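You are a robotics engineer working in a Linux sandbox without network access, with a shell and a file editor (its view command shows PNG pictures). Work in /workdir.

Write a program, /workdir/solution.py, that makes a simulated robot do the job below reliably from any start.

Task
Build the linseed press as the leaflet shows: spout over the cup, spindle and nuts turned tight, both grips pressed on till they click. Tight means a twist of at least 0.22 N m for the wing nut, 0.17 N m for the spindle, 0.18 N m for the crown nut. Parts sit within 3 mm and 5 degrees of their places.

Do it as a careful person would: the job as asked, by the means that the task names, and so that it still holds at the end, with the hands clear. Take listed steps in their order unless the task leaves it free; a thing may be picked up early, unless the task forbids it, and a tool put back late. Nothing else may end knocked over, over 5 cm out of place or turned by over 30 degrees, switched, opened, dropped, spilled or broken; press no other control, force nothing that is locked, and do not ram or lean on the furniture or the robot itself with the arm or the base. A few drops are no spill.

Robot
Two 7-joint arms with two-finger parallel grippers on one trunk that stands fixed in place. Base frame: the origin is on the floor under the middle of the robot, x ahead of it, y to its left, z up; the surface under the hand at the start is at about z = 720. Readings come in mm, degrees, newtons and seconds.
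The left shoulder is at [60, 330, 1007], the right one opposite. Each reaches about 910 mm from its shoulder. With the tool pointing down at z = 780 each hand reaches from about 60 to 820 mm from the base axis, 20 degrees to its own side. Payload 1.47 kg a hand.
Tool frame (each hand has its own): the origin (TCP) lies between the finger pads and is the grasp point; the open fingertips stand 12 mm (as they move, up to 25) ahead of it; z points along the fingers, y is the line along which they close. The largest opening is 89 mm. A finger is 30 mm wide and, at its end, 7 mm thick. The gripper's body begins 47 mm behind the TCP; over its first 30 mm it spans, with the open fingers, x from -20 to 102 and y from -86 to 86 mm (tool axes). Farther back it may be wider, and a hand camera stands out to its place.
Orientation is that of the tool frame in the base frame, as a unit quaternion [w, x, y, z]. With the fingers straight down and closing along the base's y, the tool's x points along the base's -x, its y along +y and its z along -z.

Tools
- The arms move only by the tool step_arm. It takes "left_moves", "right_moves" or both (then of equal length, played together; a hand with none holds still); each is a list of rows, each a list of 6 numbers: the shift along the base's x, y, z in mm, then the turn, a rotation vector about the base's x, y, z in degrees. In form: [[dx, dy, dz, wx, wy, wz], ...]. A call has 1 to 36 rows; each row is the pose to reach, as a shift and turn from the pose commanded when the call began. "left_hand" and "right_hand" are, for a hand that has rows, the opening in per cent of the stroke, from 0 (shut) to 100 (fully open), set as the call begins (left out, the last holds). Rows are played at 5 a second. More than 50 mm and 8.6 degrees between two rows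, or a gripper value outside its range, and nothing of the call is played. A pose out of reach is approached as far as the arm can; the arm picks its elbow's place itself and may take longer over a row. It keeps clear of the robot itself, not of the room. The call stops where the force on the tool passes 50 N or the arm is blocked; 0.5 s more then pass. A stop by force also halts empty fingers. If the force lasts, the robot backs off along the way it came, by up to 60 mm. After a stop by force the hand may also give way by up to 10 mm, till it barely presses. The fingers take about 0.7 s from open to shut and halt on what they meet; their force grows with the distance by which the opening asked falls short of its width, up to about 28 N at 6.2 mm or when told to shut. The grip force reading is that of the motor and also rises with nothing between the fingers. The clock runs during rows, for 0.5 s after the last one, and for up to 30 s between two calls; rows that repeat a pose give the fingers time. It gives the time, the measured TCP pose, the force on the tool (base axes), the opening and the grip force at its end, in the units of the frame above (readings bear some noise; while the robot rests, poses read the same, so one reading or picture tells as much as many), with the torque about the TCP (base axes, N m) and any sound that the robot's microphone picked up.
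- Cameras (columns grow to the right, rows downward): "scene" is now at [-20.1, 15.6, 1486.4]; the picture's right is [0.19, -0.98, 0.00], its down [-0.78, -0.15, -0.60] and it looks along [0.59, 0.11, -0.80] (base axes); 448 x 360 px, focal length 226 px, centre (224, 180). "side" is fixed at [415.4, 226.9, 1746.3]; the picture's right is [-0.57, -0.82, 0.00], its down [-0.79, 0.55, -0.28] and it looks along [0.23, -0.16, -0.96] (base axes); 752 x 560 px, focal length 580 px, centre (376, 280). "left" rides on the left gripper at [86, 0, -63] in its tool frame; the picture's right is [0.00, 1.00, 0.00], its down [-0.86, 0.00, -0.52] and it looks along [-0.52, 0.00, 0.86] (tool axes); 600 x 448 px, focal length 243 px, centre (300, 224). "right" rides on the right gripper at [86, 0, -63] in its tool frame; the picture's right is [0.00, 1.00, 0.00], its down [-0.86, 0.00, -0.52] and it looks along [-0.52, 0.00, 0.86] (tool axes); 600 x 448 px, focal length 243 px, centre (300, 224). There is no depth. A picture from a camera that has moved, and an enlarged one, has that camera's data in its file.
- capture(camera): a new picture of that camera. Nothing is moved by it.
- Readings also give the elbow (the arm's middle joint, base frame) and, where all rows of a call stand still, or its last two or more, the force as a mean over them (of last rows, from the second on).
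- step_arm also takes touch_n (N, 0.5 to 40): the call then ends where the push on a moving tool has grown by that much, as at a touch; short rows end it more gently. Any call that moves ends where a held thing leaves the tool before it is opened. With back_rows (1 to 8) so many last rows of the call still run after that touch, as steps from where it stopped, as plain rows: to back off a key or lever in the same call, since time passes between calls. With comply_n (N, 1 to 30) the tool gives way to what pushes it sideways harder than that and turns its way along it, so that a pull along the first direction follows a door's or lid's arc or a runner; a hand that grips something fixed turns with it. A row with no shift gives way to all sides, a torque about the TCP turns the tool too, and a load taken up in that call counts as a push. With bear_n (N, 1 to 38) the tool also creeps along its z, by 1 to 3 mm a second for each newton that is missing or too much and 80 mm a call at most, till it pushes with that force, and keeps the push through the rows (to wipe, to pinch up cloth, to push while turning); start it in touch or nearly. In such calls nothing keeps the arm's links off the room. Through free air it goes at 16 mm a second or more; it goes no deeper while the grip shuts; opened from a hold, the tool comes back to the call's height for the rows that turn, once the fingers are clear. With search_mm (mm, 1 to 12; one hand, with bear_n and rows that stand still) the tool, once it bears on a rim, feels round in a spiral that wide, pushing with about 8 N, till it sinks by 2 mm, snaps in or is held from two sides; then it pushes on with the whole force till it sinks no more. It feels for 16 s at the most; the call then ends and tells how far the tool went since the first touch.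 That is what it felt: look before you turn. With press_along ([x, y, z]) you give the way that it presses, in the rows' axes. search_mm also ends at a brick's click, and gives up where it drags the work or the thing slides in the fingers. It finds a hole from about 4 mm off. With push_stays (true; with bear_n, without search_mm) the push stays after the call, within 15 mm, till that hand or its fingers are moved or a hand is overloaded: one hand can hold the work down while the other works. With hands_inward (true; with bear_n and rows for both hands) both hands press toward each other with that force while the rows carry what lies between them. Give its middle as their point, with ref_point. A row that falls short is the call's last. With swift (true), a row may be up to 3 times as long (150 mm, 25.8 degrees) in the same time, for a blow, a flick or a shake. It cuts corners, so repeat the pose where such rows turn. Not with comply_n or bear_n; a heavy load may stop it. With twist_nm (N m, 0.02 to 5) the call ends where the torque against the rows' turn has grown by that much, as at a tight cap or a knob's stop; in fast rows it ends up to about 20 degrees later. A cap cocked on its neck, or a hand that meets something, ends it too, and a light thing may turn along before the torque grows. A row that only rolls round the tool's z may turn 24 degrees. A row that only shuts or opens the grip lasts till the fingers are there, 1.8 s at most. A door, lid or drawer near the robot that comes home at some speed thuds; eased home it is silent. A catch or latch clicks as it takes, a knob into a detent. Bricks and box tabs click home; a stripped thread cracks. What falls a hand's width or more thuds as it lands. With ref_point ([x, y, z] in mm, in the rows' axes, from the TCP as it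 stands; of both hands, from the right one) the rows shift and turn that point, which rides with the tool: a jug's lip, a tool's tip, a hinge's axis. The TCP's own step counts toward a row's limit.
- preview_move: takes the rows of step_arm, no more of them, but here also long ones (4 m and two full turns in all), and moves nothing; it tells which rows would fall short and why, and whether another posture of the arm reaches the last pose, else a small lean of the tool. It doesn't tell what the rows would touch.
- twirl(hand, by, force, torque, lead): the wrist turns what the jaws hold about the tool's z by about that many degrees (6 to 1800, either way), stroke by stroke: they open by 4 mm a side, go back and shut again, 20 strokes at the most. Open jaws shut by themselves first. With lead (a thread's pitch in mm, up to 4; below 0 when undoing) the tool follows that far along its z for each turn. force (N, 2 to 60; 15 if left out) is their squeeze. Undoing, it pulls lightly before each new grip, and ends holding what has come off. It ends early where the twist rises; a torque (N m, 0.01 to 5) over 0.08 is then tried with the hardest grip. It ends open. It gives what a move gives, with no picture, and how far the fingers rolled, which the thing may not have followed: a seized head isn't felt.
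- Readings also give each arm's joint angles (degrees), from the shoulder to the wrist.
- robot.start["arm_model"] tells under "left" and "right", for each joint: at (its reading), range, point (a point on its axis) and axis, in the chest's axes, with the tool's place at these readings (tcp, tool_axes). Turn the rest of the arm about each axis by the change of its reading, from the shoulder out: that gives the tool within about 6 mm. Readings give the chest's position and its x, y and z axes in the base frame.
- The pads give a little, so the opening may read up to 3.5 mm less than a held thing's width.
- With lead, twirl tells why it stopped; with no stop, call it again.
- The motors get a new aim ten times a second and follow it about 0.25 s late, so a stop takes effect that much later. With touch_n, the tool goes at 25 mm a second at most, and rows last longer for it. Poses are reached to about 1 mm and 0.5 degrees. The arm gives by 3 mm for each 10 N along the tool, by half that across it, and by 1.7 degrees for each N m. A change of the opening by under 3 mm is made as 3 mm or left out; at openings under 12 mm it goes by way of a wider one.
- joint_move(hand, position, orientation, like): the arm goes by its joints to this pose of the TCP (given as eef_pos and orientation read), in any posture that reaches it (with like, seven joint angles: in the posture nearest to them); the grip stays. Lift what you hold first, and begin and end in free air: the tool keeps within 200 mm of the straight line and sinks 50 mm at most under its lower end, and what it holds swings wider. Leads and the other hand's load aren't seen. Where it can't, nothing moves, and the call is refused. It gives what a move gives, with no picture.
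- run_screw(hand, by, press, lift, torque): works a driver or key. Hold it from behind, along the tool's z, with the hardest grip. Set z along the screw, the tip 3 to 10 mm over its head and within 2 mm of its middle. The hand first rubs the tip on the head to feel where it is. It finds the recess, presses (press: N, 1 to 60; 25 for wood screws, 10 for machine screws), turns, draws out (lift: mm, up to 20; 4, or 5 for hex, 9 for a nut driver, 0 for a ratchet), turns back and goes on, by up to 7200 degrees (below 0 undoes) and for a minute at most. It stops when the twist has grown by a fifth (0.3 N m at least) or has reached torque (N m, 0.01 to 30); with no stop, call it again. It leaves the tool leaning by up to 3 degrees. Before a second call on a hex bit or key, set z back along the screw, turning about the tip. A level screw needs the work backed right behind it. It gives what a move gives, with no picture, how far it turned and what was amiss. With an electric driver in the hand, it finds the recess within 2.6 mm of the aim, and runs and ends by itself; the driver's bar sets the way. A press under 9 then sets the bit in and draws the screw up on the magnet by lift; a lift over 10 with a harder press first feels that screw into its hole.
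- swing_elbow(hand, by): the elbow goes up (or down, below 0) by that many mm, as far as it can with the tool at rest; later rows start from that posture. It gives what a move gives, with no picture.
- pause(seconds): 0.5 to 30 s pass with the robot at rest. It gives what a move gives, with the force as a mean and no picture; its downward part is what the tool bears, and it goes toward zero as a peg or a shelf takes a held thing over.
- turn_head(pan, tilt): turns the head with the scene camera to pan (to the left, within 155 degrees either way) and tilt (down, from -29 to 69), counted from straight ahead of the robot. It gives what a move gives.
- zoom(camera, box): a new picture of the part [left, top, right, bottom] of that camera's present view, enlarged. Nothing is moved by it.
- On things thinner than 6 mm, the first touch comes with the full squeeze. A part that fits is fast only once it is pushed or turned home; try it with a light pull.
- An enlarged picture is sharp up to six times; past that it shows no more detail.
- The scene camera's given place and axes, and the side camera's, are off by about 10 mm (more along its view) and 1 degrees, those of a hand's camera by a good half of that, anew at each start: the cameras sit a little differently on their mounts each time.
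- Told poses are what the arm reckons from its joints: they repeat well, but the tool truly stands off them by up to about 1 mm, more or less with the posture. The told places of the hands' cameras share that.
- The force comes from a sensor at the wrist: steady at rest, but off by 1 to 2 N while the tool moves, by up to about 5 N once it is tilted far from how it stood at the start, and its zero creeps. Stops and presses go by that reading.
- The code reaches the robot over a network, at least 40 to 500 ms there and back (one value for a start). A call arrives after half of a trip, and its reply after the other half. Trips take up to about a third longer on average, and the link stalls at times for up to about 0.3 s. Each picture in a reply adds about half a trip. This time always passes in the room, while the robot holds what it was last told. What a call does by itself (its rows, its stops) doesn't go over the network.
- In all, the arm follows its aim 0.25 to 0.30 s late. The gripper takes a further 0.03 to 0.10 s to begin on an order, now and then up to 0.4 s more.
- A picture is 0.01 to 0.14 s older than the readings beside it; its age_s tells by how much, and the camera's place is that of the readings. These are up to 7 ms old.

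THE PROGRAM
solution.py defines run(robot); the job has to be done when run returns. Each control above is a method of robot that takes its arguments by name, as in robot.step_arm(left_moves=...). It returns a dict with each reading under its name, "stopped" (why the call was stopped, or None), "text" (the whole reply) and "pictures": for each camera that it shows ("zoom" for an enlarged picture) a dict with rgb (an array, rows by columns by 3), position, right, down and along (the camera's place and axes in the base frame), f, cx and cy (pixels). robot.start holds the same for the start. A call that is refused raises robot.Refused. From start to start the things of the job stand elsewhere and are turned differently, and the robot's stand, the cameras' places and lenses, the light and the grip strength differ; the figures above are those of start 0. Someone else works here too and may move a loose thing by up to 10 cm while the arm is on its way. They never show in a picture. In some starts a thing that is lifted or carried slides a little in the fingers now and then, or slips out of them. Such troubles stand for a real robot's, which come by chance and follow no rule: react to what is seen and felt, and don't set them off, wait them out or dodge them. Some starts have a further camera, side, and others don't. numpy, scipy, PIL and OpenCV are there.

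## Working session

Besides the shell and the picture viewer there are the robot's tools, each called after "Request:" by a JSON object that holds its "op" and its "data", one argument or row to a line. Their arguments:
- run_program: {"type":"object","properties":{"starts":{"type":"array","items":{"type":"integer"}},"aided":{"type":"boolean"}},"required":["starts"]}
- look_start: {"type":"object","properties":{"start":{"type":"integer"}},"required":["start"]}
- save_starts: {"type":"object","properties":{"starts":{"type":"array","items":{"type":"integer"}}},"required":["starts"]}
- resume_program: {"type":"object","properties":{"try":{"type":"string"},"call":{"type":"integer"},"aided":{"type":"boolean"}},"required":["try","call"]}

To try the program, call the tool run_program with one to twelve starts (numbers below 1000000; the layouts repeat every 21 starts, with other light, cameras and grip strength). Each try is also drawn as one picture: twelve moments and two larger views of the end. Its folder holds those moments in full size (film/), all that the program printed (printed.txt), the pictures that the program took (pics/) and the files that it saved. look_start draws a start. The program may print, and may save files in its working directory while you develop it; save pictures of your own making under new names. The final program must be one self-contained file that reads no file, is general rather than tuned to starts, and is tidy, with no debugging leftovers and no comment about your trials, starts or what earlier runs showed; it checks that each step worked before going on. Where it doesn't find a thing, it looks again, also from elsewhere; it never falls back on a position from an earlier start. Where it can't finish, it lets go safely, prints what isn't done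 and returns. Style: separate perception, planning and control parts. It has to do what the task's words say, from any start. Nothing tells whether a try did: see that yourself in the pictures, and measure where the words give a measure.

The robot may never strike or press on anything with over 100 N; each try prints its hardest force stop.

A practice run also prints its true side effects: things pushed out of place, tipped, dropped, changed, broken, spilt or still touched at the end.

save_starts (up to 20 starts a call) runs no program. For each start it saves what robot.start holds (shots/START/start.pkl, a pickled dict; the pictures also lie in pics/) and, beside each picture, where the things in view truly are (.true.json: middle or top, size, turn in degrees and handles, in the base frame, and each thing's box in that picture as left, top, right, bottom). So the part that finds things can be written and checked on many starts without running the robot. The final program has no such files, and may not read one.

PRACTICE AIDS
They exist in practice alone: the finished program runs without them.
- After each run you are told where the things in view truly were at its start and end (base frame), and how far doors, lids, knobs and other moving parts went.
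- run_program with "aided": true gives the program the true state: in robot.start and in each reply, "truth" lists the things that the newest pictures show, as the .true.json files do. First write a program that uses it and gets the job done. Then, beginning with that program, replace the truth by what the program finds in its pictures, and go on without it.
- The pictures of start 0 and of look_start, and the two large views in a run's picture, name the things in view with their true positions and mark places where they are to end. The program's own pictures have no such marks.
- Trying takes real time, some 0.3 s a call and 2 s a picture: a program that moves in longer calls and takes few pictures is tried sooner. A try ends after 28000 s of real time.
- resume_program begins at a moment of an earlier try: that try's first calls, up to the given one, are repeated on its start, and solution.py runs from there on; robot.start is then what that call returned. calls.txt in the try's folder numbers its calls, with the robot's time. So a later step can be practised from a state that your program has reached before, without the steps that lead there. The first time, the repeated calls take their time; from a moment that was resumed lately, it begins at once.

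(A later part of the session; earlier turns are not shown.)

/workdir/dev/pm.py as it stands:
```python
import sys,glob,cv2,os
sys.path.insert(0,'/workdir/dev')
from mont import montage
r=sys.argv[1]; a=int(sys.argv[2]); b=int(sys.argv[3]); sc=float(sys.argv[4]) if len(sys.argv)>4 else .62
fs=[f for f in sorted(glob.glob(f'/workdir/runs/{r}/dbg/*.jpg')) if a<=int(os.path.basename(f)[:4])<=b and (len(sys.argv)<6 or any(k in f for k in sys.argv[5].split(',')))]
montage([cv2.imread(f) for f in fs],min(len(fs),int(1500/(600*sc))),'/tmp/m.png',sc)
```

```bash
cd /workdir; N=30 W=260 ./lg 046_start210 82 99 | grep -v FIT; python3 dev/pm.py 046_start210 82 116 0.6; cat src/j_steps.py
```

```text
[83] 128.1 s l 2x[-0.62 -0.4 -15. 0. 0. 0.84] {hand: 100.0} -> [665.7 407.4 779.9] F [0.3 -0.1 -0.2] w 88.9 gf 0.1 
[84] 130.7 s l 9x[-0.01 0.23 -40.] {touch_n: 5} -> [666.3 408.4 740.0] F [0.2 -0.3 -0.6] w 88.9 
[85] 132.5 s l 1x[0. 0. 0.] {hand: 0.0} -> [666.4 408.5 740.3] F [0.1 0.0 0.3] w 83.7 gf 28.1 
[86] 134.5 s l 6x[0. 0. 55.] -> [665.6 408.2 795.1] F [0.1 -0.6 -2.8] w 83.7 
[87] 138.6 J l {position: [656.9 203.5 789.5]} -> [657.2 203.8 789.1] F [0.4 -0.2 -2.8] w 83.7 [12 39 -1 92 1 49 146] 
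[88] 140.7 s l 6x[0. 0. 180.] -> [656.6 203.4 968.9] F [0.3 -0.6 -2.7] w 83.7 
[89] 142.0 J l {position: [627.3 36.1 969.5]} -> [627.1 36.1 968.9] F [-0.1 -0.2 -3.0] w 83.7 [27 35 1 68 0 77 163] 
[91] 145.1 s l 9x[-0.28 0.22 -151.8 0. 0. -0.07] -> [626.4 36.4 817.9] F [0.1 -0.3 -2.8] w 83.7 
[94] 147.9 s l 6x[0.81 -0.64 -15.74 -1.24 -0.55 1.59] -> [627.8 35.6 802.1] F [0.2 -0.2 -2.9] w 83.7 
[95] 150.2 s l 6x[-0. -0. -9.] {touch_n: 4} -> [627.9 35.5 795.6] F [0.0 0.1 -1.7] w 83.7 [28 43 0 84 1 52 163] STOP touch; the commanded pose now lies on the rows line as far along as the tool got 
[96] 157.7 s l 2x[0. 0. 0.] {bear_n: 8 search_mm: 3 press_along: [0 0 -1]} -> [624.4 37.5 795.7] F [1.4 -0.6 -1.2] w 83.7 [28 42 -1 86 2 50 164] STOP it sank and bears again or is held from two sides; the left tool went since the first touch: [-4.3 2.7 0.2]
[96] LOWER True 4.7 (short 2)
[97] 158.9 s l 1x[0. 0. 0.] {hand: 100.0} -> [624.5 36.5 795.7] F [0.2 -0.1 -0.3] w 88.9 gf 0.0 
[98] 160.6 s l 4x[-0.01 -0.01 40.] -> [624.4 36.4 835.9] F [0.3 0.0 -0.5] w 88.9 
[99] =========== STEP 2 plate cpu 41 wall 292
[99] PLAN plate 0.3s (left 8.0 lean 0 0 tcp [0.0 0.0 25.0] w 43.2 from [526.0 344.0 720.0] to [628.0 35.0 775.0] 0 59.2 49.2)


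# =============================================================================
# Planning: the leaflet
# =============================================================================

HOVER = 20.0  # mm between a part and its guide while the hand looks at both
ROD = Shape(Lathe([(0, 120), (3.9, 120, 0), (3.9, 180), (3, ROD_TOP), (0, ROD_TOP)]))
RODS = Shape(*[solid for x in (-ROD_X, ROD_X) for solid in ROD.placed(shift(x))])
DRIVE = Shape(Lathe([(0, 78), (2.9, 78), (2.9, 91.5), (0, 91.5)], drawn=False), SPINDLE_WITH_DRIVE.solids[1])

# travel: from where the thread first bears to the seat. enough: the twist that the task asks for.
# aim: the twist to go for. stroke and opening: how the fingers get round the part for a new grip.
Thread = collections.namedtuple("Thread", "pitch travel enough aim stroke opening")
WING_NUT_THREAD = Thread(1.25, 7.8, 0.22, 0.42, 180, 50)
SPINDLE_THREAD = Thread(1.75, 10, 0.17, 0.33, 280, 40)
CROWN_THREAD = Thread(1.0, 6.3, 0.18, 0.33, 280, 40)


class Step:
    """One part to fit.

    guide is the shape that leads it in; that stands at place in the frame of the part of step `on`,
    or of the base. seat is the part's pose in the guide's frame; the two first meet `entry` over it.
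    The hand brings the part down to `short` over its seat; from there it drops, or is screwed or pressed.
    turned is a shape that shows how the guide has been left turned by the screwing before.
    """

    def __init__(self, kind, guide, seat, entry, on=None, place=np.eye(4), short=0.0,
                 thread=None, snaps=False, turned=None):
        self.kind, self.guide, self.seat, self.entry, self.on, self.place = kind, guide, seat, entry, on, place
        self.short, self.thread, self.snaps, self.turned = thread.travel if thread else short, thread, snaps, turned
        self.drops = bool(short) and not snaps
        self.period = 0 if thread else kind.period

    def carrier(self, scene):
        return scene.base if self.on is None else scene.built[self.on]

    def guide_pose(self, scene):
        return self.carrier(scene).pose @ self.place

    def seat_pose(self, scene):
        return self.guide_pose(scene) @ self.seat

    def site(self, scene):
        return Site(alike(self.period, self.seat_pose(scene)), self.entry + HOVER - self.short, RELEASE_GAPS,
                    steepest=61.0, short=self.short)

    def height_of(self, pose, scene):
        """How far over its seat a part with this pose is on its guide, or None if it is not on it."""
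        seat, middle = self.seat_pose(scene), self.kind.shape.middle
        offset = apply(pose, middle) - apply(frame(seat[:3, 3], pose if self.kind.period else seat), middle)
        tilt = min(lean(pose), 180 - lean(pose)) if self.kind.two_ended else lean(pose)
        askew = self.period and abs(wrap(yaw(pose) - yaw(seat), self.period)) > 8
        return None if norm(offset[:2]) > 7 or tilt > 7 or askew else offset[2]


ROD_PLACES = [shift(x) for x in (-ROD_X, ROD_X)]
STEPS = [
    Step(CUP, BASE.shape, shift(0, SEAT_Y, 13.7), 5),
    Step(PAN, BASE.shape, shift(z=51.7), 6, short=2),
    Step(PLATE, PAN.shape, shift(z=3), 14, on=1, short=3),
    Step(RING, PLATE.shape, shift(), 14, on=2, short=4.5),
    Step(PUCK, RING.shape, shift(z=12), 10, on=3),
    Step(RING, RING.shape, shift(z=17.9), 18, on=3),
    Step(RING, RING.shape, shift(z=17.9), 4, on=5),
    Step(PISTON, RING.shape, shift(z=0.2), 22, on=6),
    *[Step(PILLAR, ROD, shift(z=13.7), ROD_TOP - 13.7, place=place) for place in ROD_PLACES],
    Step(CROSSHEAD, RODS, shift(z=138.7), ROD_TOP - 138.7),
    *[Step(WASHER, ROD, shift(z=156.3), ROD_TOP - 156.3, place=place) for place in ROD_PLACES],
    *[Step(WING_NUT, ROD, shift(z=162.6), ROD_TOP - 162.6, place=place, thread=WING_NUT_THREAD)
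      for place in ROD_PLACES],
    Step(SPINDLE, CROSSHEAD.shape, shift(z=-10.5), 34, on=10, thread=SPINDLE_THREAD),
    Step(BAR, SPINDLE_WITH_DRIVE, shift(z=67.2), 24.3, on=15, turned=DRIVE),
    Step(CROWN, SPINDLE_WITH_DRIVE, shift(z=79.1), 12.4, on=15, thread=CROWN_THREAD),
    Step(GRIP, BAR.shape, shift(-PIN_X, 0, 11), PIN_TOP - 11, on=16, short=2.5, snaps=True, turned=BAR.shape),
    Step(GRIP, BAR.shape, shift(PIN_X, 0, 11), PIN_TOP - 11, on=16, short=2.5, snaps=True),
]


def hemmed_in(scene, chains, kinds):
    """The loose parts of these kinds that no hand could take in their turn, with the press grown in the way."""
    later, found = copy.copy(scene), []
    later.built, later.loose = list(scene.built), [thing for thing in scene.loose if thing.kind is RACK]
    for step in STEPS[len(scene.built):]:
        last_of_its_kind = all(other.kind is not step.kind for other in STEPS[len(later.built) + 1:])
        for thing in scene.loose if last_of_its_kind and step.kind in kinds else ():
            if thing.kind is step.kind and norm((thing.middle - scene.base.middle)[:2]) < 240:
                terrain = later.terrain()
                sites = picking_site(thing, terrain), staging_site(thing, terrain)
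                if not plan_transfer(thing.kind, *sites, terrain, chains, 45):
                    found.append(thing)
        later.built.append(Thing(step.kind, step.seat_pose(later)))
        if step.kind is BAR:
            later.lost = [Thing(BAR, later.built[-1].pose @ turn(z=angle)) for angle in (45, 90, 135)]
    return found


def base_haul(scene, chains):
    """Where no hand could turn a nut on the far rod: a haul that draws the base a little nearer by the other one."""
    near, far = sorted((apply(scene.base.pose @ place, (0, 0, 0)) for place in ROD_PLACES),
                       key=lambda rod: min(norm((rod - chain.shoulder)[:2]) for chain in chains.values()))
    side = min(chains, key=lambda side: norm((far - chains[side].shoulder)[:2]))
    inward, lengths = -heading(bearing(far - chains[side].shoulder)), np.arange(0, 60, 2)
    uprights = np.vstack([fingertips_at(far + length * inward + (ROD_TOP + HOVER) * Z, 20, (bearing(inward),))
                          for length in lengths])
    within = np.isfinite(chains[side].solve(uprights)[1])
    if within[0]:
        return None
    way = min(lengths[np.argmax(within) or -1] + 14, 49) * inward
    points = scene.base.points
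    beside_rod = points[np.linalg.norm((points - near)[:, :2], axis=1) > 6]
    terrain = Terrain(scene.unknown, [beside_rod, *(thing.points for thing in scene.loose)])
    poses = fingertips_at(near + (ROD_TOP - 60) * Z, 8, bearing(inward) + np.array([90, -90]))
    found = best_reach(poses, 0, 30, terrain, {side: chains[side]}, ((0, 0, 70), way))
    return found and Haul(side, poses[found[1]], 30, way)
```

View /tmp/m.png

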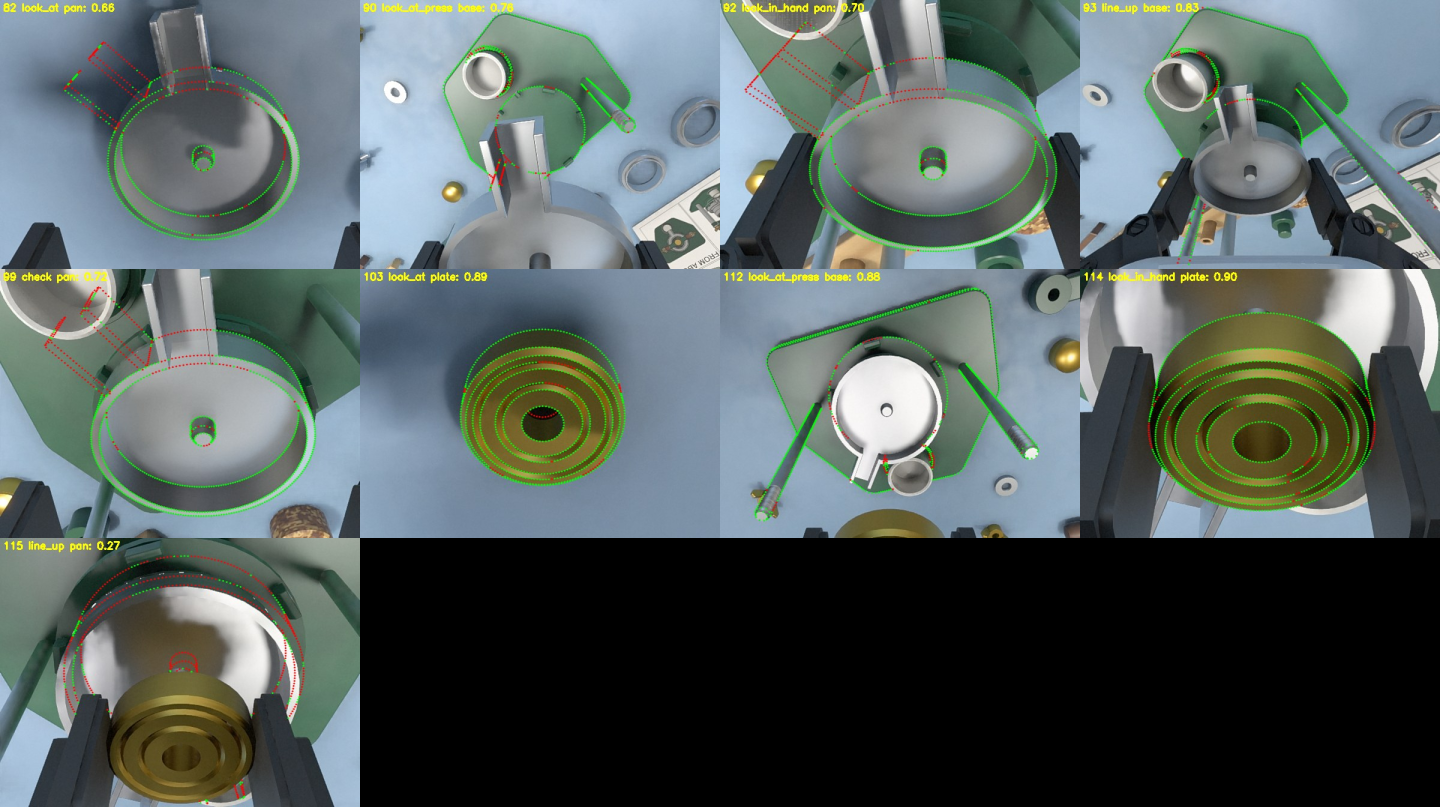

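```bash
cd /workdir; sed -n '/^class Fit/,$p' src/c_edges.py; sed -n '/^def identify/,/^def /p;/^def sight_in_hand/,/^def /p' src/d_detect.py src/e_eyes.py; sed -n '/def look_at(/,$p' src/i_scene.py
```

```text
class Fit:
    """A pose found for a shape, with the share of its edge points that the pictures confirm."""

    CHANCE = 0.35  # about the share that a wrong pose can reach

    def __init__(self, pose, score=0.0, points=0):
        self.pose, self.score, self.points = pose, score, points

    @property
    def evidence(self):
        return (self.score - self.CHANCE) * self.points

    @property
    def sure(self):
        return self.score > 0.5 and self.evidence > 20


def refine(views, shape, pose, slack, axes=None, spreads=(4.0, 2.5, 1.5, 1.0)):
    """Fits a pose that is nearly right. slack: three shifts and three turns along the given axes."""
    axes = np.eye(3) if axes is None else axes[:3, :3]
    slack = np.asarray(slack, float)
    free = slack > 0
    pivot = apply(pose, shape.middle)

    def placed(values):
        step = np.zeros(6)
        step[free] = values
        return moved(turned_about(pose, pivot, axes @ step[3:]), axes @ step[:3])

    def scene(values):
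        at = placed(values)
        return [(view, view.camera, shape, at) for view in views]

    values, score, points = adjust(scene, slack[free], spreads)
    return Fit(placed(values), score, points)


def sweep(view, shape, poses, reach, plane=(X, Y), keep=3):
    """Slides each pose by up to reach in a plane and returns the best few places, best first."""
    found = []
    for pose in poses:
        middle = apply(pose, shape.middle)
        size = view.pixel_size(middle)
        shrink = int(np.clip(round(0.5 / size), 1, 4))
        outline = Outline(view, shape, pose, spacing=4.0 * shrink)
        if len(outline) < 12:
            continue
        middle = apply(pose, outline.points.mean(0))
        slope = np.column_stack([view.project(middle + way) - view.project(middle) for way in plane])
        span = int(min(reach * np.abs(slope).sum(1).max() / shrink, 110)) + 1
        votes = outline.votes(span, shrink)
        rows, columns = np.nonzero(votes >= cv2.dilate(votes, np.ones((5, 5))))
        steps = np.linalg.solve(slope, np.array([columns - span, rows - span], float) * shrink).T
        scores = votes[rows, columns] * (np.linalg.norm(steps, axis=1) <= reach)
        found += [Fit(moved(pose, steps[k] @ np.array(plane)), float(scores[k]), len(outline))
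                  for k in np.argsort(-scores)[:keep] if scores[k] > 0]
    return sorted(found, key=lambda fit: -fit.score)[:keep]


def locate(view, shape, poses, reach, slack, axes=None, keep=3):
    """Searches about the given poses, in the plane of the first two axes, and returns the best fit."""
    plane = (X, Y) if axes is None else axes[:3, :2].T
    fits = [refine([view], shape, rough.pose, slack, axes) for rough in sweep(view, shape, poses, reach, plane, keep)]
    return max(fits, key=lambda fit: fit.score, default=Fit(poses[0]))


def follow(view, shape, pose, reach, slack, turns=(0,)):
    """Fits a shape that should have this pose, and searches round it where that does not fit well."""
    fit, middle = refine([view], shape, pose, slack), apply(pose, shape.middle)
    planes = [(X, Y)]
    if unit(view.eye - middle)[2] < 0.6:
        planes.append((unit(np.cross(view.eye - middle, Z)), Z))
    poses = [turned_about(pose, middle, angle * Z) for angle in turns]
    for plane in planes if fit.score < 0.82 else ():
        others = [refine([view], shape, rough.pose, slack) for rough in sweep(view, shape, poses, reach, plane)]
        other = max(others, key=lambda other: other.score, default=fit)
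        if other.score > fit.score + 0.03 and other.evidence > fit.evidence:
            fit = other
    return fit


def refine_in_all(views, shape, pose, slack):
    """Fits a pose to views from several sides, which may disagree by a trifle. slack is along the shape's axes."""
    pose = refine(views, shape, pose, slack, pose, (9.0, 6.0, 4.0, 3.0)).pose
    fits = [refine([view], shape, pose, (0.6, 0.6, 0.3, 0, 0, 0)) for view in views]
    points = sum(fit.points for fit in fits)
    return Fit(pose, sum(fit.score * fit.points for fit in fits) / max(points, 1), points)
def identify(views, kind, spot, guesses=()):
    """How a part lies on the surface at a spot, from close views of several sides.

    The guesses and the rests that it has on a flat top are tried first, then all ways of leaning.
    """
    levels = {0.0, max(round(spot[2] - TABLE), 0)} if spot[2] < TABLE + 25 else {spot[2] - TABLE}
    slack = (5, 5, 5, 7, 7, 7 * bool(kind.period))

    def best(attitudes, step, keep):
        rough = []
        for (rest, spin), level in itertools.product(attitudes, levels):
            poses = [moved(kind.resting(*spot[:2], angle, rest, spin), level * Z)
                     for angle in kind.headings(rest, step)]
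            rough += sweep(views[0], kind.shape, poses, 20 + 0.3 * kind.shape.radius, keep=2)
        rough.sort(key=lambda fit: -fit.score * fit.points ** 0.2)
        return [refine_in_all(views, kind.shape, fit.pose, slack) for fit in rough[:keep]]

    def evidence(fit):
        return fit.evidence * min(colour_share(view, kind, fit.pose) for view in views)

    fits = [refine_in_all(views, kind.shape, pose, np.multiply(slack, 0.4)) for pose in guesses]
    fits += best([(rest, 0) for rest in kind.rests], 6 if kind.shape.radius > 45 else 12, 16)
    if max(fits, key=evidence, default=Fit(None)).score < 0.7:
        leans = range(12, 91 if kind.two_ended else 180, 13)
        spins = range(0, kind.period, kind.period // 6) if kind.period else (0,)
        fits += best(itertools.product(leans, spins), 15, 12)
    fit = max(fits, key=evidence, default=Fit(None))
    return fit if fit.sure and evidence(fit) > 0.6 * fit.evidence else None


def sight_in_hand(view, kind, tool, in_hand):
def sight_in_hand(view, kind, tool, in_hand):
    """Fits a held part, which can have slid and turned between the pads. The pose is in the base frame."""
    slack, pads = (2, 0.3, 2, 0.4, 3, 2 * bool(kind.period)), apply(tool, 16 * Z)
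    fit = refine([view], kind.shape, tool @ in_hand, slack, tool)
    if fit.score > 0.7:
        return fit

    def turned(angles):
        return [turned_about(tool @ in_hand, pads, angle * tool[:3, 1]) for angle in angles]

    guesses = [moved(pose, depth * tool[:3, 2]) for pose in turned((0, -6, 6, -13, 13, -22, 22)) for depth in (0, 6)]
    nearby = [(refine([view], kind.shape, pose, slack, tool), 0.04) for pose in turned((-4, 4))]
    farther = [(refine([view], kind.shape, rough.pose, (5, 0.3, 5, 0.4, 6, slack[5]), tool), 0.09)
               for rough in sweep(view, kind.shape, guesses, 12, view.camera[:3, :2].T, keep=5)]
    between_pads = [(other, doubt) for other, doubt in nearby + farther
                    if abs((inverse(tool) @ other.pose - in_hand)[1, 3]) < 2]
    return max([(fit, 0), *between_pads], key=lambda entry: entry[0].score - entry[1])[0]


# =============================================================================
# Perception: the hand cameras, and the map of what stands on the table
# =============================================================================

MAP_LOW, MAP_HIGH = np.array([120.0, -840.0]), np.array([1200.0, 840.0])
FINE, COARSE = 1.5, 6.0  # mm, the cells of the height maps
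FRONT_EDGE = 246.0  # nearer the robot than this there is at most the table's rim
TALLEST = 330.0  # mm over the table, taken for what no picture shows the top of


class Eye:
    """The camera on one hand."""

    def __init__(self, robot, arm):
        self.robot, self.arm = robot, arm
        self.mount = CAMERA_MOUNT
        self.lens = View(robot.start["pictures"][arm.side], CAMERA_MOUNT)

    def enlarged(self, box):
        return self.robot.zoom(camera=self.arm.side, box=[int(v) for v in box])["pictures"]["zoom"]

    def box_round(self, points):
        """The box in the whole picture that shows these points of the tool frame best."""
        pixels = np.clip(self.lens.project(points, self.mount), 0, self.lens.size)
        size = self.lens.size * np.clip((np.ptp(pixels, axis=0) / self.lens.size).max(), 1 / 6, 1)
        low = np.clip((pixels.min(0) + pixels.max(0) - size) / 2, 0, self.lens.size - size)
        return [*low, *(low + size)]

    def share_in_view(self, points):
        self.lens.camera = self.arm.pose @ self.mount
        return self.lens.shows(points).mean()

    def view(self, picture, blockers):
        tool = self.arm.pose
        return View(picture, tool @ self.mount, [(finger_shape(self.arm.width), tool), *blockers])

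    def whole(self, blockers=()):
        return self.view(self.robot.capture(camera=self.arm.side)["pictures"][self.arm.side], blockers)

    def wide(self, blockers=()):
        """A sharp view of the part of the picture that lies ahead of the fingers."""
        tiles = [[self.enlarged((u, v, u + 200, v + 149)) for u in (100, 300)] for v in (10, 159)]
        return self.view(stitched(tiles), blockers)

    def close_up(self, points, margin, blockers=()):
        """An enlarged view of some points and of all within the margin round them."""
        local = apply(inverse(self.arm.pose), points)
        around = np.vstack([local + margin * way for axis in self.mount[:3, :2].T for way in (axis, -axis)])
        return self.view(self.enlarged(self.box_round(around)), blockers)

    def calibrate(self):
        """Finds how the camera sits on the hand from pictures of the fingers. Tells how well they fit."""
        slack = (4, 4, 4, 1, 1, 1)
        self.mount = CAMERA_MOUNT
        self.arm.open_to(11)
        shots = [(View(self.enlarged((170, 215, 430, 409)), CAMERA_MOUNT), finger_shape(self.arm.width))]
        depths = [frame(depth * CAMERA_MOUNT[:3, 2]) for depth in range(-9, 10, 3)]
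        rough = locate(*shots[0], depths, 18, slack, CAMERA_MOUNT, keep=4).pose
        self.mount = inverse(rough) @ CAMERA_MOUNT
        for width, sides in ((11, (0,)), (49, (-1, 1)), (STROKE, (-1, 1))):
            self.arm.open_to(width)
            for side in sides:
                tip = np.array([0, side * width / 2, fingertip(width)])
                box = self.box_round(tip + list(itertools.product((-22, 22), (-22, 22), (-34, 8))))
                shots.append((View(self.enlarged(box), CAMERA_MOUNT), finger_shape(self.arm.width)))

        def hand(values):
            return moved(turned_about(rough, np.zeros(3), values[3:]), values[:3])

        values, score, _ = adjust(lambda values: [(view, CAMERA_MOUNT, shape, hand(values)) for view, shape in shots],
                                  slack, (10, 7, 5, 3, 2, 1.5, 1))
        self.mount = inverse(hand(values)) @ CAMERA_MOUNT
        return score


def unknown_heights(views, things):
    def look_at(self, eye, thing):
        """A close look for a loose thing about where it was. Tells whether it is there."""
        kind, tipped = thing.kind, 10 < lean(thing.pose) < 170
        view = eye.close_up(thing.points[::20], 16, self.blockers(thing))
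        turns = (0, -10, 10) if kind.period or tipped else (0,)
        fit = follow(view, kind.shape, thing.pose, 12, on_table_slack(kind, thing.pose), turns)
        if tipped or kind is PILLAR:
            fit = refine([view], kind.shape, fit.pose, (2, 2, 1.5, 4, 4, 4 * bool(kind.period)), fit.pose)
        there = fit.score * colour_share(view, kind, fit.pose) ** 0.5 > (0.42 if thing.studied or kind.soft else 0.56)
        if there:
            thing.rest_at(fit.pose)
        return there

    def look_at_press(self, eye, blockers, trust=0.3):
        """Follows the base if it is well in sight. False if it is not about where it was.

        Of a small difference, only the trusted share is taken over.
        """
        points = self.base.points[::200]
        if eye.share_in_view(points) < 0.6:
            return True
        view = eye.close_up(points, 15, self.blockers(self.base) + blockers)
        fit = refine([view], BASE.shape, self.base.pose, (3, 3, 0.7, 0, 0, 1.5))
        if fit.score < 0.6:
            fit = follow(view, BASE.shape, self.base.pose, 20, (3, 3, 0.7, 0, 0, 2), range(-9, 10, 3))
        length, angle = distance(fit.pose, self.base.pose)
        if fit.points > 250 and fit.score > 0.62:
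            self.move_base(between(self.base.pose, fit.pose, 1 if length > 4.5 or angle > 2.5 else trust))
        return fit.points <= 250 or fit.sure
```

```bash
cd /workdir; sed -n '/^class Outline/,/^class Fit/p' src/c_edges.py; grep -n "^PAN" -A8 src/b_parts.py; grep -n "period=" src/b_parts.py | cut -c1-150; sed -n '/^def on_table_slack/,/^def /p' src/*.py; cat dev/ck.py
```

```text
class Outline:
    """The edge points of a shape that a view should show, and the edges really found near them."""

    def __init__(self, view, shape, pose, spacing=5.0):
        self.view = view
        eye = apply(inverse(pose), view.eye)
        step = max(spacing * view.pixel_size(apply(pose, shape.middle)), 0.4)
        points, tangents = shape.edges(eye, step)
        keep = view.shows(apply(pose, points))
        keep[keep] = ~shape.hides(points[keep], eye)
        keep[keep] = ~view.hidden(apply(pose, points[keep]))
        self.points, self.tangents = points[keep], tangents[keep]
        self.lay(pose)

    def __len__(self):
        return len(self.points)

    def lay(self, pose):
        self.pixels = self.view.project(apply(pose, self.points))
        self.along = unit(self.view.project(apply(pose, self.points + 0.1 * self.tangents)) - self.pixels)
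        self.normals = self.along[:, ::-1] * (1, -1)

    def search(self, reach):
        """Finds, along each normal, the sub-pixel offsets of edges and how clear they are."""
        across = np.arange(-reach - 2, reach + 3.0)
        grid = (self.pixels[:, None, None] + across[None, :, None, None] * self.normals[:, None, None]
                + np.arange(-3, 4, 1.5)[None, None, :, None] * self.along[:, None, None])
        profile = self.view.sample(grid).mean(2)
        slope = np.linalg.norm(profile[:, 2:] - profile[:, :-2], axis=2) / 2
        before, middle, after = slope[:, :-2], slope[:, 1:-1], slope[:, 2:]
        peak = (middle >= before) & (middle > after)
        self.offsets = across[2:-2] + 0.5 * (before - after) / np.minimum(before - 2 * middle + after, -1e-6) * peak
        floor = 2.2 * self.view.noise + 0.15 * slope.max(1, keepdims=True)
        self.clarity = peak * middle ** 4 / (middle ** 4 + floor ** 4)

    def pull(self, at, spread):
        """For model edges at these offsets: the way to the edges that match them, and their weight."""
        gap = self.offsets - at[:, None]
        weight = self.clarity * np.exp(-0.5 * (gap / spread) ** 2)
        total = weight.sum(1)
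        return (weight * gap).sum(1) / np.maximum(total, 1e-9), total / (total + 0.15)

    def agreement(self):
        """For each edge point, how well an edge of the picture lies right on it."""
        self.search(3)
        return (self.clarity * np.exp(-0.5 * (self.offsets / 1.2) ** 2)).max(1)

    def votes(self, reach, shrink):
        """The mean edge response for each shift of the whole outline by up to reach shrunk pixels."""
        maps = self.view.edge_maps(shrink)
        rows, columns = maps[0].shape
        total = np.zeros((2 * reach + 1, 2 * reach + 1), np.float32)
        kinds = np.round(np.arctan2(self.normals[:, 1], self.normals[:, 0]) * 8 / np.pi).astype(int) % 8
        weights = (np.bincount(kinds)[kinds] + 3.0) ** -0.5
        corners = np.round((self.pixels + 0.5) / shrink).astype(int) - reach
        for (u, v), kind, weight in zip(corners, kinds, weights / weights.sum()):
            u0, v0, u1, v1 = max(u, 0), max(v, 0), min(u + len(total), columns), min(v + len(total), rows)
            if u1 > u0 and v1 > v0:
                total[v0 - v:v1 - v, u0 - u:u1 - u] += weight * maps[kind][v0:v1, u0:u1]
        return total


def adjust(scene, slack, spreads=(4.0, 2.5, 1.5, 1.0)):
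    """Finds the parameters that lay the model's edges on those of the pictures.

    scene(parameters) lists (view, camera, shape, pose); slack tells how far each parameter may
    be off zero. Returns the parameters, the share of edges that agree and the number of points.
    """
    slack = np.asarray(slack, float)
    values = np.zeros(len(slack))
    outlines = []
    for index, spread in enumerate(spreads):
        items = scene(values)
        if index in (0, 2):
            outlines = [Outline(view, shape, view.camera @ inverse(camera) @ pose)
                        for view, camera, shape, pose in items]
        used = [k for k, outline in enumerate(outlines) if len(outline)]
        if not used:
            return values, 0.0, 0
        nudged = [scene(values + 0.01 * step) for step in np.eye(len(values))]
        slopes = []
        for k in used:
            outline, (view, camera, _, pose) = outlines[k], items[k]
            outline.lay(view.camera @ inverse(camera) @ pose)
            outline.search(int(2.5 * spread) + 2)
            pixels = np.array([view.project(apply(other[k][3], outline.points), other[k][1]) for other in nudged])
            slopes.append(((pixels - outline.pixels) * outline.normals).sum(2).T / 0.01)
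        slope = np.vstack(slopes)
        change = np.zeros(len(values))
        for _ in range(6):
            gap, weight = map(np.concatenate, zip(*(outlines[k].pull(s @ change, spread)
                                                    for k, s in zip(used, slopes))))
            weight = weight / spread ** 2
            matrix = slope.T @ (weight[:, None] * slope) + np.diag(slack ** -2)
            change += np.linalg.solve(matrix, slope.T @ (weight * gap) - (values + change) / slack ** 2)
        values = values + change
    agreement = []
    for outline, (view, camera, _, pose) in zip(outlines, scene(values)):
        if len(outline):
            outline.lay(view.camera @ inverse(camera) @ pose)
            agreement.append(outline.agreement())
    agreement = np.concatenate(agreement)
    return values, float(agreement.mean()), len(agreement)


class Fit:
89:PAN = Kind("pan", [
90-    Lathe([(0, 0), (42, 0), (42, 17.1), (39, 17.1), (39, 3), (5, 3), (5, 8.7), (3.5, 11.2), (0, 11.2)]),
91-    *[block(xs, (-65.8, -41), (0, 17.1)) for xs in ((-9.6, -6.9), (6.9, 9.6))],
92-    block((-9.6, 9.6), (-65.8, -41), (0, 3), drawn=False),
93-], "steel", period=360, rests=(0, 180),
94-    holds=[Hold(84, (1, 17), turns=range(45, 136, 15)), Hold(7.4, (5, 17), cost=8, wall=38.3)])
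95-
96-PLATE = Kind("plate", [
97-    Lathe([(5.5, 0), (21.6, 0), (21.6, 10.4), (20.1, 12), (18.3, 12), (17.3, 11, 0), (16.4, 12), (12.4, 12),
35:    def __init__(self, name, solids, colour, count=1, period=0, holds=(), handles=(), rests=(0,), usual=1,
77:], "green", period=360)
83:], "wood", period=180)
93:], "steel", period=360, rests=(0, 180),
123:], "green", period=180, rests=(0, 90, 180), staged=(0, 50, 90),
136:], "brass", count=2, period=180, rests=(0, 132, 90, 180), staged=(0, 25, 38, 90, 132),
154:], "green", period=180, rests=(0, 90, 118), staged=(0, 20, 50, 90),
def on_table_slack(kind, pose, height=1.5):
    """The ways in which a resting part can be off its guessed pose."""
    turning = kind.period or 10 < lean(pose) < 170
    return 4, 4, height, 0, 0, 8 * bool(turning)


class Thing:
    """A part or fixture: where it was last known to be, and where it last rested.

    A studied one has been seen closely from two sides. shifts counts how often a hand has laid it aside,
    and dead_ends lists the spots where it has been sought since it was lost.
    """

    def __init__(self, kind, pose, score=1.0, studied=False):
        self.kind, self.score, self.studied = kind, score, studied
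        self.shifts, self.dead_ends = 0, []
        self.rest_at(pose)

    def rest_at(self, pose):
        """Notes a resting pose. One that is a trifle over or under the table is put right on it."""
        afloat = apply(pose, self.kind.shape.surface)[:, 2].min() - TABLE
        self.pose = self.rested = moved(pose, -afloat * Z) if afloat < 4 else pose

    @property
    def middle(self):
        return apply(self.pose, self.kind.shape.middle)

    @property
    def points(self):
        return apply(self.pose, self.kind.shape.surface)

    @property
    def convincing(self):
        return self.score > (0.55 if self.kind.soft else 0.6 if self.kind.colour == "brass" else 0.68)

    def overlaps(self, other):
        """Whether the two would share much of their ground."""
        if norm((self.middle - other.middle)[:2]) > self.kind.shape.radius + other.kind.shape.radius:
            return False
        mine, theirs = (np.unique((thing.points[::3, :2] // 4) @ (4096, 1)) for thing in (self, other))
        return len(np.intersect1d(mine, theirs)) > 0.3 * min(len(mine), len(theirs))


def sight(view, labels, kinds, low, high, tumbled=False):
import sys, os, pickle, types
os.chdir('/tmp')
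import glob
src = ''.join(open(f).read() for f in sorted(glob.glob('/workdir/src/*.py')))
exec(compile(src + open('/workdir/dev/hooks.py').read(), 'all', 'exec'))
def ck(run, n):
    d = pickle.load(open(f'/workdir/runs/{run}/ck_{n}.pkl', 'rb'))
    return load_scene(d['scene']), {s: Chain(d['start'], s) for s in ('left', 'right')}, d
sys.path.insert(0,'/workdir/dev')
from mont import montage
def tmap(sc, centre=None, half=200, scale=2, marks=()):
    h = sc.terrain().fine - TABLE
    im = cv2.applyColorMap((255*np.sqrt(np.clip(h/330,0,1))).astype(np.uint8), cv2.COLORMAP_TURBO)
    u = np.repeat(np.repeat(sc.unknown > TABLE, 4, 0), 4, 1); im[u] = im[u] * 0.6 + 90
    for p in marks:
        i, j = Terrain.cells(np.array(p), FINE); cv2.circle(im, (int(j), int(i)), 14, (255,255,255), 1)
    if centre is not None:
        i, j = Terrain.cells(np.array(centre), FINE); n = int(half/FINE); im = cv2.copyMakeBorder(im, n, n, n, n, cv2.BORDER_CONSTANT)[i:i+2*n, j:j+2*n]
    return cv2.resize(np.ascontiguousarray(im[::-1, ::-1]), None, fx=scale, fy=scale, interpolation=cv2.INTER_NEAREST if scale >= 1 else cv2.INTER_AREA)
```

```bash
cd /workdir; N=45 W=200 ./lg 046_start220 735 960 'TROUBLE|STEP|PLAN|STOP|heard|HINTS|identify|look_at '
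```

```text
[738] FIT identify spindle spot [865.27 -154.61 720.] 0.71 n=375 mid [866.7 -154.97 728.56] lean 80
[738] TROUBLE there is no way to take the spindle
[740] PLAN spindle 0.2s None
[740] PLAN spindle 0.7s None
[740] PLAN spindle 0.7s None
[740] PLAN spindle 0.7s None
[740] PLAN spindle 0.7s None
[740] PLAN spindle 0.6s None
[740] PLAN spindle 0.7s None
[740] PLAN spindle 0.6s (right 32.1 lean 40 40 tcp [15.0 0.0 49.0] w 27.8 from [831.0 -182.0 724.0] to [831.0 -182.0 724.0] 80 43.8 43.8)
[743] FIT look_at spindle 0.76 n=230 at [844.5 -193.9 723.8] d [-0.4 0.6 -0.7] w [-0. -0. -0.2]
[743] FIT look_at spindle 0.79 n=232 at [844.6 -193.7 723.6] d [0.1 0.1 0.4] w [0.6 -0.3 -0.1]
[762] FIT identify spindle spot [866.51 -154.43 720.] 0.67 n=380 mid [868.32 -158.29 729.48] lean 79
[768] HINTS [[868.0 -157.0 720.0] [706.0 6.0 720.0] [680.0 19.0 720.0] [643.0 -110.0 735.0]]
[774] FIT identify spindle spot [867.6 -157.24 720.] 0.65 n=383 mid [868.57 -158.08 729.96] lean 79
[780] FIT identify spindle spot [705.92 6.45 720.] NONE
[786] FIT identify spindle spot [679.78 18.66 720.] NONE
[814] HINTS [[869.0 -158.0 720.0] [903.0 -92.0 720.0] [654.0 -31.0 735.0] [496.0 -537.0 720.0] [669.0 -100.0 720.0]]
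[821] FIT identify spindle spot [903.26 -92.11 720.] NONE
[828] FIT identify spindle spot [654.25 -30.93 735.] NONE
[834] FIT identify spindle spot [496.29 -536.53 720.] NONE
[834] PLAN spindle 0.2s None
[834] PLAN spindle 0.6s None
[834] PLAN spindle 0.6s None
[834] PLAN spindle 0.6s None
[834] PLAN spindle 0.6s None
[834] PLAN spindle 0.6s (right 44.1 lean 41 41 tcp [18.0 0.0 49.0] w 27.8 from [837.0 -190.0 724.0] to [837.0 -190.0 724.0] 79 43.8 43.8)
[838] FIT look_at spindle 0.81 n=220 at [843.7 -195.4 723.] d [-0.5 0.4 -1.1] w [0. 0. -0.3]
[838] FIT look_at spindle 0.85 n=219 at [843.6 -195.6 723.2] d [-0.1 -0.1 -0.5] w [-0.7 0.4 0.]
[857] FIT identify spindle spot [868.3 -157.98 720.] 0.63 n=380 mid [868.84 -158.83 729.62] lean 79
[863] HINTS [[868.0 -158.0 720.0] [704.0 5.0 720.0] [680.0 16.0 720.0]]
[869] FIT identify spindle spot [868.37 -158.15 720.] 0.58 n=379 mid [870.16 -159.37 728.28] lean 78
[875] FIT identify spindle spot [704.36 4.58 720.] NONE
[881] FIT identify spindle spot [680.41 16.29 720.] NONE
[909] HINTS [[658.0 -122.0 735.0] [541.0 -514.0 720.0] [624.0 -488.0 720.0] [869.0 -159.0 720.0] [673.0 -126.0 720.0]]
[916] FIT identify spindle spot [658.22 -121.86 735.] NONE
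[922] FIT identify spindle spot [540.95 -514.27 720.] NONE
[928] FIT identify spindle spot [624.08 -487.81 720.] NONE
[928] PLAN spindle 0.2s None
[928] PLAN spindle 0.7s None
[928] PLAN spindle 0.7s None
[955] TROUBLE there is no way to take the spindle
[957] PLAN spindle 0.2s None
[957] PLAN spindle 0.7s None
[957] PLAN spindle 0.7s None
```

```bash
cd /workdir; N=50 W=200 ./lg 046_start220 560 740 'TROUBLE|STEP|PLAN.*\(|STOP|heard|HINTS|identify|look_at ' | grep -v "twist\|torque"; N=24 W=200 ./lg 046_start220 740 762 | grep -v PLAN; python3 dev/pm.py 046_start220 738 870 0.6 identify0,look_at;  sed -n '/^Haul/,$p' src/g_grasps.py
```

```text
[575] FIT identify spindle spot [847.04 -142.41 720.] 0.75 n=371 mid [860.16 -147.81 729.63] lean 79
[575] PLAN spindle 0.7s (right 47.0 lean 32 32 tcp [-21.0 0.0 75.0] w 27.8 from [869.0 -192.0 724.0] to [869.0 -192.0 724.0] 79 34.8 34.8)
[575] PLAN spindle 0.7s (right 34.0 lean 56 56 tcp [18.0 0.0 46.0] w 27.8 from [833.0 -184.0 724.0] to [833.0 -184.0 724.0] 79 43.8 43.8)
[578] FIT look_at spindle 0.77 n=217 at [849.2 -191.4 723.1] d [-0.9 0.3 -1.] w [-0. -0. 0.1]
[578] FIT look_at spindle 0.72 n=215 at [849.1 -191.5 721.6] d [-0.1 -0.4 0.2] w [2.1 -0.5 0.]
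[597] FIT identify spindle spot [859.16 -148.03 720.] 0.66 n=378 mid [863.31 -150.71 729.74] lean 79
[603] HINTS [[862.0 -150.0 720.0] [703.0 5.0 720.0] [644.0 -112.0 735.0] [898.0 -60.0 720.0] [709.0 -427.0 720.0]]
[609] FIT identify spindle spot [861.67 -150.21 720.] 0.67 n=380 mid [862.86 -150.94 729.59] lean 79
[615] FIT identify spindle spot [703.48 5.28 720.] NONE
[623] FIT identify spindle spot [644.16 -111.54 735.] 0.52 n=162 mid [609.37 -111.81 741.53] lean 113
[650] HINTS [[863.0 -151.0 720.0] [589.0 -138.0 735.0] [583.0 -517.0 720.0] [538.0 -512.0 720.0] [498.0 -562.0 720.0]]
[658] FIT identify spindle spot [588.84 -137.88 735.] 0.51 n=140 mid [606.61 -114.53 766.67] lean 47
[664] FIT identify spindle spot [583.21 -517.42 720.] NONE
[670] FIT identify spindle spot [538.35 -511.51 720.] NONE
[670] PLAN spindle 0.7s (right 19.8 lean 41 41 tcp [18.0 0.0 49.0] w 27.8 from [833.0 -185.0 724.0] to [833.0 -185.0 724.0] 79 43.8 43.8)
[674] FIT look_at spindle 0.80 n=233 at [848. -193.2 723.8] d [-0.7 0.3 -0.3] w [-0. -0. -0.9]
[674] FIT look_at spindle 0.83 n=233 at [847.9 -193.4 723.9] d [-0. -0.1 -0.3] w [-0.6 0.2 0.]
[693] FIT identify spindle spot [862.05 -150.34 720.] 0.74 n=377 mid [865.18 -153.93 729.92] lean 80
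[693] PLAN spindle 0.7s (right 48.7 lean 55 55 tcp [18.0 0.0 46.0] w 27.8 from [839.0 -191.0 724.0] to [839.0 -191.0 724.0] 80 43.8 43.8)
[696] FIT look_at spindle 0.72 n=209 at [847.3 -195.2 723.3] d [-0.2 0.1 -0.8] w [-0. 0. -0.4]
[696] FIT look_at spindle 0.73 n=209 at [847.2 -195.2 723.4] d [-0. -0. -0.3] w [-0.5 0.2 0.]
[715] FIT identify spindle spot [864.87 -153.31 720.] 0.74 n=379 mid [865.47 -154.02 729.55] lean 80
[715] PLAN spindle 0.6s (right 58.9 lean 55 55 tcp [18.0 0.0 46.0] w 27.8 from [838.0 -190.0 724.0] to [838.0 -190.0 724.0] 80 43.8 43.8)
[718] FIT look_at spindle 0.73 n=209 at [845.9 -194.5 723.7] d [0. 0.1 -0.5] w [-0. 0. -0.2]
[718] FIT look_at spindle 0.65 n=209 at [845.8 -194.6 721.8] d [-0.2 -0.4 -0.3] w [1.9 -0.9 -0.]
[738] FIT identify spindle spot [865.27 -154.61 720.] 0.71 n=375 mid [866.7 -154.97 728.56] lean 80
[738] TROUBLE there is no way to take the spindle
[740] PLAN spindle 0.6s (right 32.1 lean 40 40 tcp [15.0 0.0 49.0] w 27.8 from [831.0 -182.0 724.0] to [831.0 -182.0 724.0] 80 43.8 43.8)
[740] 1309.3 s r 4x[0. 0. 35.] -> [781.2 -147.1 910.7] F [-0.5 0.7 0.4] w 88.8 
[741] 1316.6 J r {position: [866.9 -154.7 787.9]} -> [866.9 -154.9 788.2] F [0.6 0.6 0.7] M [-0.1 0.14 -0.07] w 88.8 [9 70 3 51 35 27 -55] 
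[742] 1318.0 s r 3x[0. 0. 0.] -> [866.8 -154.7 788.3] F [0.2 0.8 0.9] M [-0.12 0.09 -0.1] w 88.8 
[743] FIT look_at spindle 0.76 n=230 at [844.5 -193.9 723.8] d [-0.4 0.6 -0.7] w [-0. -0. -0.2]
[743] FIT look_at spindle 0.79 n=232 at [844.6 -193.7 723.6] d [0.1 0.1 0.4] w [0.6 -0.3 -0.1]
[744] 1320.7 s r 7x[-0.38 0.64 -32.] {touch_n: 5} -> [866.5 -154.1 755.4] F [0.4 0.5 0.9] M [-0.09 0.1 -0.08] w 88.8 
[745] 1323.0 s r 7x[-0. 0. -8.] {touch_n: 5} -> [866.6 -154.4 747.1] F [0.5 0.6 1.0] M [-0.11 0.13 -0.07] w 88.8 
[746] 1324.2 s r 1x[0. 0. 0.] {hand: 88.7} -> [866.6 -154.4 747.4] F [0.3 0.7 1.0] M [-0.11 0.1 -0.08] w 78.8 gf 0.0 
[747] 1325.5 s r 1x[0. 0. 0.] {hand: 77.5} -> [866.6 -154.5 747.4] F [0.4 0.6 1.1] M [-0.11 0.12 -0.07] w 68.7 gf 0.1 
[748] 1326.7 s r 1x[0. 0. 0.] {hand: 66.2} -> [866.6 -154.5 747.4] F [0.5 0.5 1.1] M [-0.1 0.13 -0.07] w 58.8 gf 0.2 
[749] 1327.9 s r 1x[0. 0. 0.] {hand: 55.0} -> [866.6 -154.5 747.4] F [0.4 0.8 0.9] M [-0.13 0.1 -0.1] w 48.9 gf 0.1 
[750] 1329.1 s r 1x[0. 0. 0.] {hand: 43.7} -> [866.6 -154.3 747.4] F [0.2 1.0 1.1] M [-0.1 0.11 -0.08] w 38.8 gf 0.5 
[751] 1330.6 s r 1x[0. 0. 0.] {hand: 32.4} -> [866.6 -154.2 747.9] F [0.2 1.0 1.3] M [-0.11 0.1 -0.08] w 30.0 gf 27.4 
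[752] 1331.6 s r 1x[0. 0. 0.] {hand: 21.2} -> [866.6 -154.2 747.9] F [0.0 0.8 1.1] M [-0.09 0.07 -0.1] w 30.0 gf 27.0 
[753] 1333.6 s r 2x[0. 0. 1.] -> [866.6 -154.1 749.3] F [0.4 0.8 0.8] M [-0.11 0.11 -0.1] w 30.0 
[754] 1335.7 s r 1x[0. 0. 0.] {hand: 49.5} -> [866.7 -154.2 748.0] F [0.2 0.6 0.8] M [-0.1 0.08 -0.08] w 44.0 gf 0.0 
Haul = collections.namedtuple("Haul", "side pose opening way")


def free_run(thing, direction, terrain, longest=110):
    """The way that a thing can slide in a direction with some room all round it."""
    points = thing.points[::10] + 14 * Z
    free = [terrain.room(points + length * direction, 12).min() > 0 for length in range(20, longest + 1, 10)]
    return 10 * (free + [False]).index(False) * direction


def drag(thing, terrain, chains):
    """A haul in which the fingers shut on a part and draw it nearer. Shutting turns a long part that lies askew."""
    kind, whole, others = thing.kind, terrain(), terrain(thing)
    lies_long = kind.period == 180 or 60 < lean(thing.pose) < 120
    for skew in (0, 12, -12, 24, -24, 36, -36, 48, -48) if lies_long else (0,):
        turned = Thing(kind, turned_about(thing.pose, thing.middle, skew * Z))
        site = picking_site(turned, others)
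        plan = (others.room(turned.points[::10] + 4 * Z, BODY_MARGINS[0] / 2).min() > 0
                and plan_transfer(kind, site, site, others, chains, handles=kind.handles))
        if not plan:
            continue
        pose, chain = plan.source @ plan.grasp.pose, {plan.side: chains[plan.side]}
        lever = norm((apply(pose, 12 * Z) - thing.middle)[:2])
        opening = plan.pick_opening if not skew else STROKE if hand_clear(pose[None], (STROKE,), whole)[0] else 65
        if lever * np.radians(abs(skew)) > 13 or (skew and not hand_clear(pose[None], (opening,), whole)[0]):
            continue
        outward = bearing(thing.middle - chains[plan.side].shoulder)
        runs = sorted((free_run(turned, -heading(outward + aside), others) for aside in (0, -25, 25)), key=norm)
        for way in (runs[-1], runs[-1] / 2, np.zeros(3)):
            stops = way / 2, way, way + 40 * Z
            if (skew or way.any()) and best_reach(pose[None], 0, plan.release_opening, others, chain, stops):
                return Haul(plan.side, pose, opening, way)
    return None


def rake(thing, terrain, chains):
    """A haul in which the shut fingertips hook behind an edge of a part and draw it nearer."""
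    whole, others, (fingers, body) = terrain(), terrain(thing), hand_clouds(0)
    alone = Terrain(np.full(others.coarse.shape, TABLE + 1, np.float32), [thing.points])
    reach = np.arange(-thing.kind.shape.radius - 10, thing.kind.shape.radius + 10, 4)
    spots = np.array([(*thing.middle[:2] + offset, TABLE) for offset in itertools.product(reach, reach)])
    spots = spots[alone.room(spots + 16 * Z, 14) < 0]
    poses, ways, costs = [], [], []
    for chain, aside in itertools.product(chains.values(), (0, -25, 25)):
        outward = bearing(thing.middle - chain.shoulder) + aside
        run = free_run(thing, -heading(outward), others)
        for tip in fingertips_at(np.zeros(3), 0, (outward + 180,), (0, 15, 30, 45, 55, 64)) if run.any() else ():
            points = spots[:, None] + apply(tip, fingers)
            offsets = [np.zeros(3), *(9 * unit(run) + wide * heading(outward + 90) for wide in (-9, 0, 9))]
            here, *back = (-alone.room(points + offset, FINGER_MARGINS[0]).min(1) for offset in offsets)
            for spot, height, steps in zip(spots, here + 0.2, np.transpose(back - here)):
                for way in (run, run / 2) if steps[1] > 4 else ():
                    poses.append(moved(tip, spot + height * Z))
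                    ways.append(way)
                    lever = abs(np.cross(spot - thing.middle, unit(way))[2])
                    costs.append(0.1 * (lever + height - norm(way)) - np.clip(steps.min(), 0, 9) + 0.04 * abs(aside))
    if not poses:
        return None
    poses, ways = np.array(poses), np.array(ways)
    costs = np.where(whole.clear(poses, body, BODY_MARGINS[0]), costs, np.inf)
    found = best_reach(poses, costs, 0, others, chains, ((0, 0, 40), ways / 3, ways * 2 / 3, ways))
    return Haul(found[0], poses[found[1]], 0, ways[found[1]]) if found else None
```

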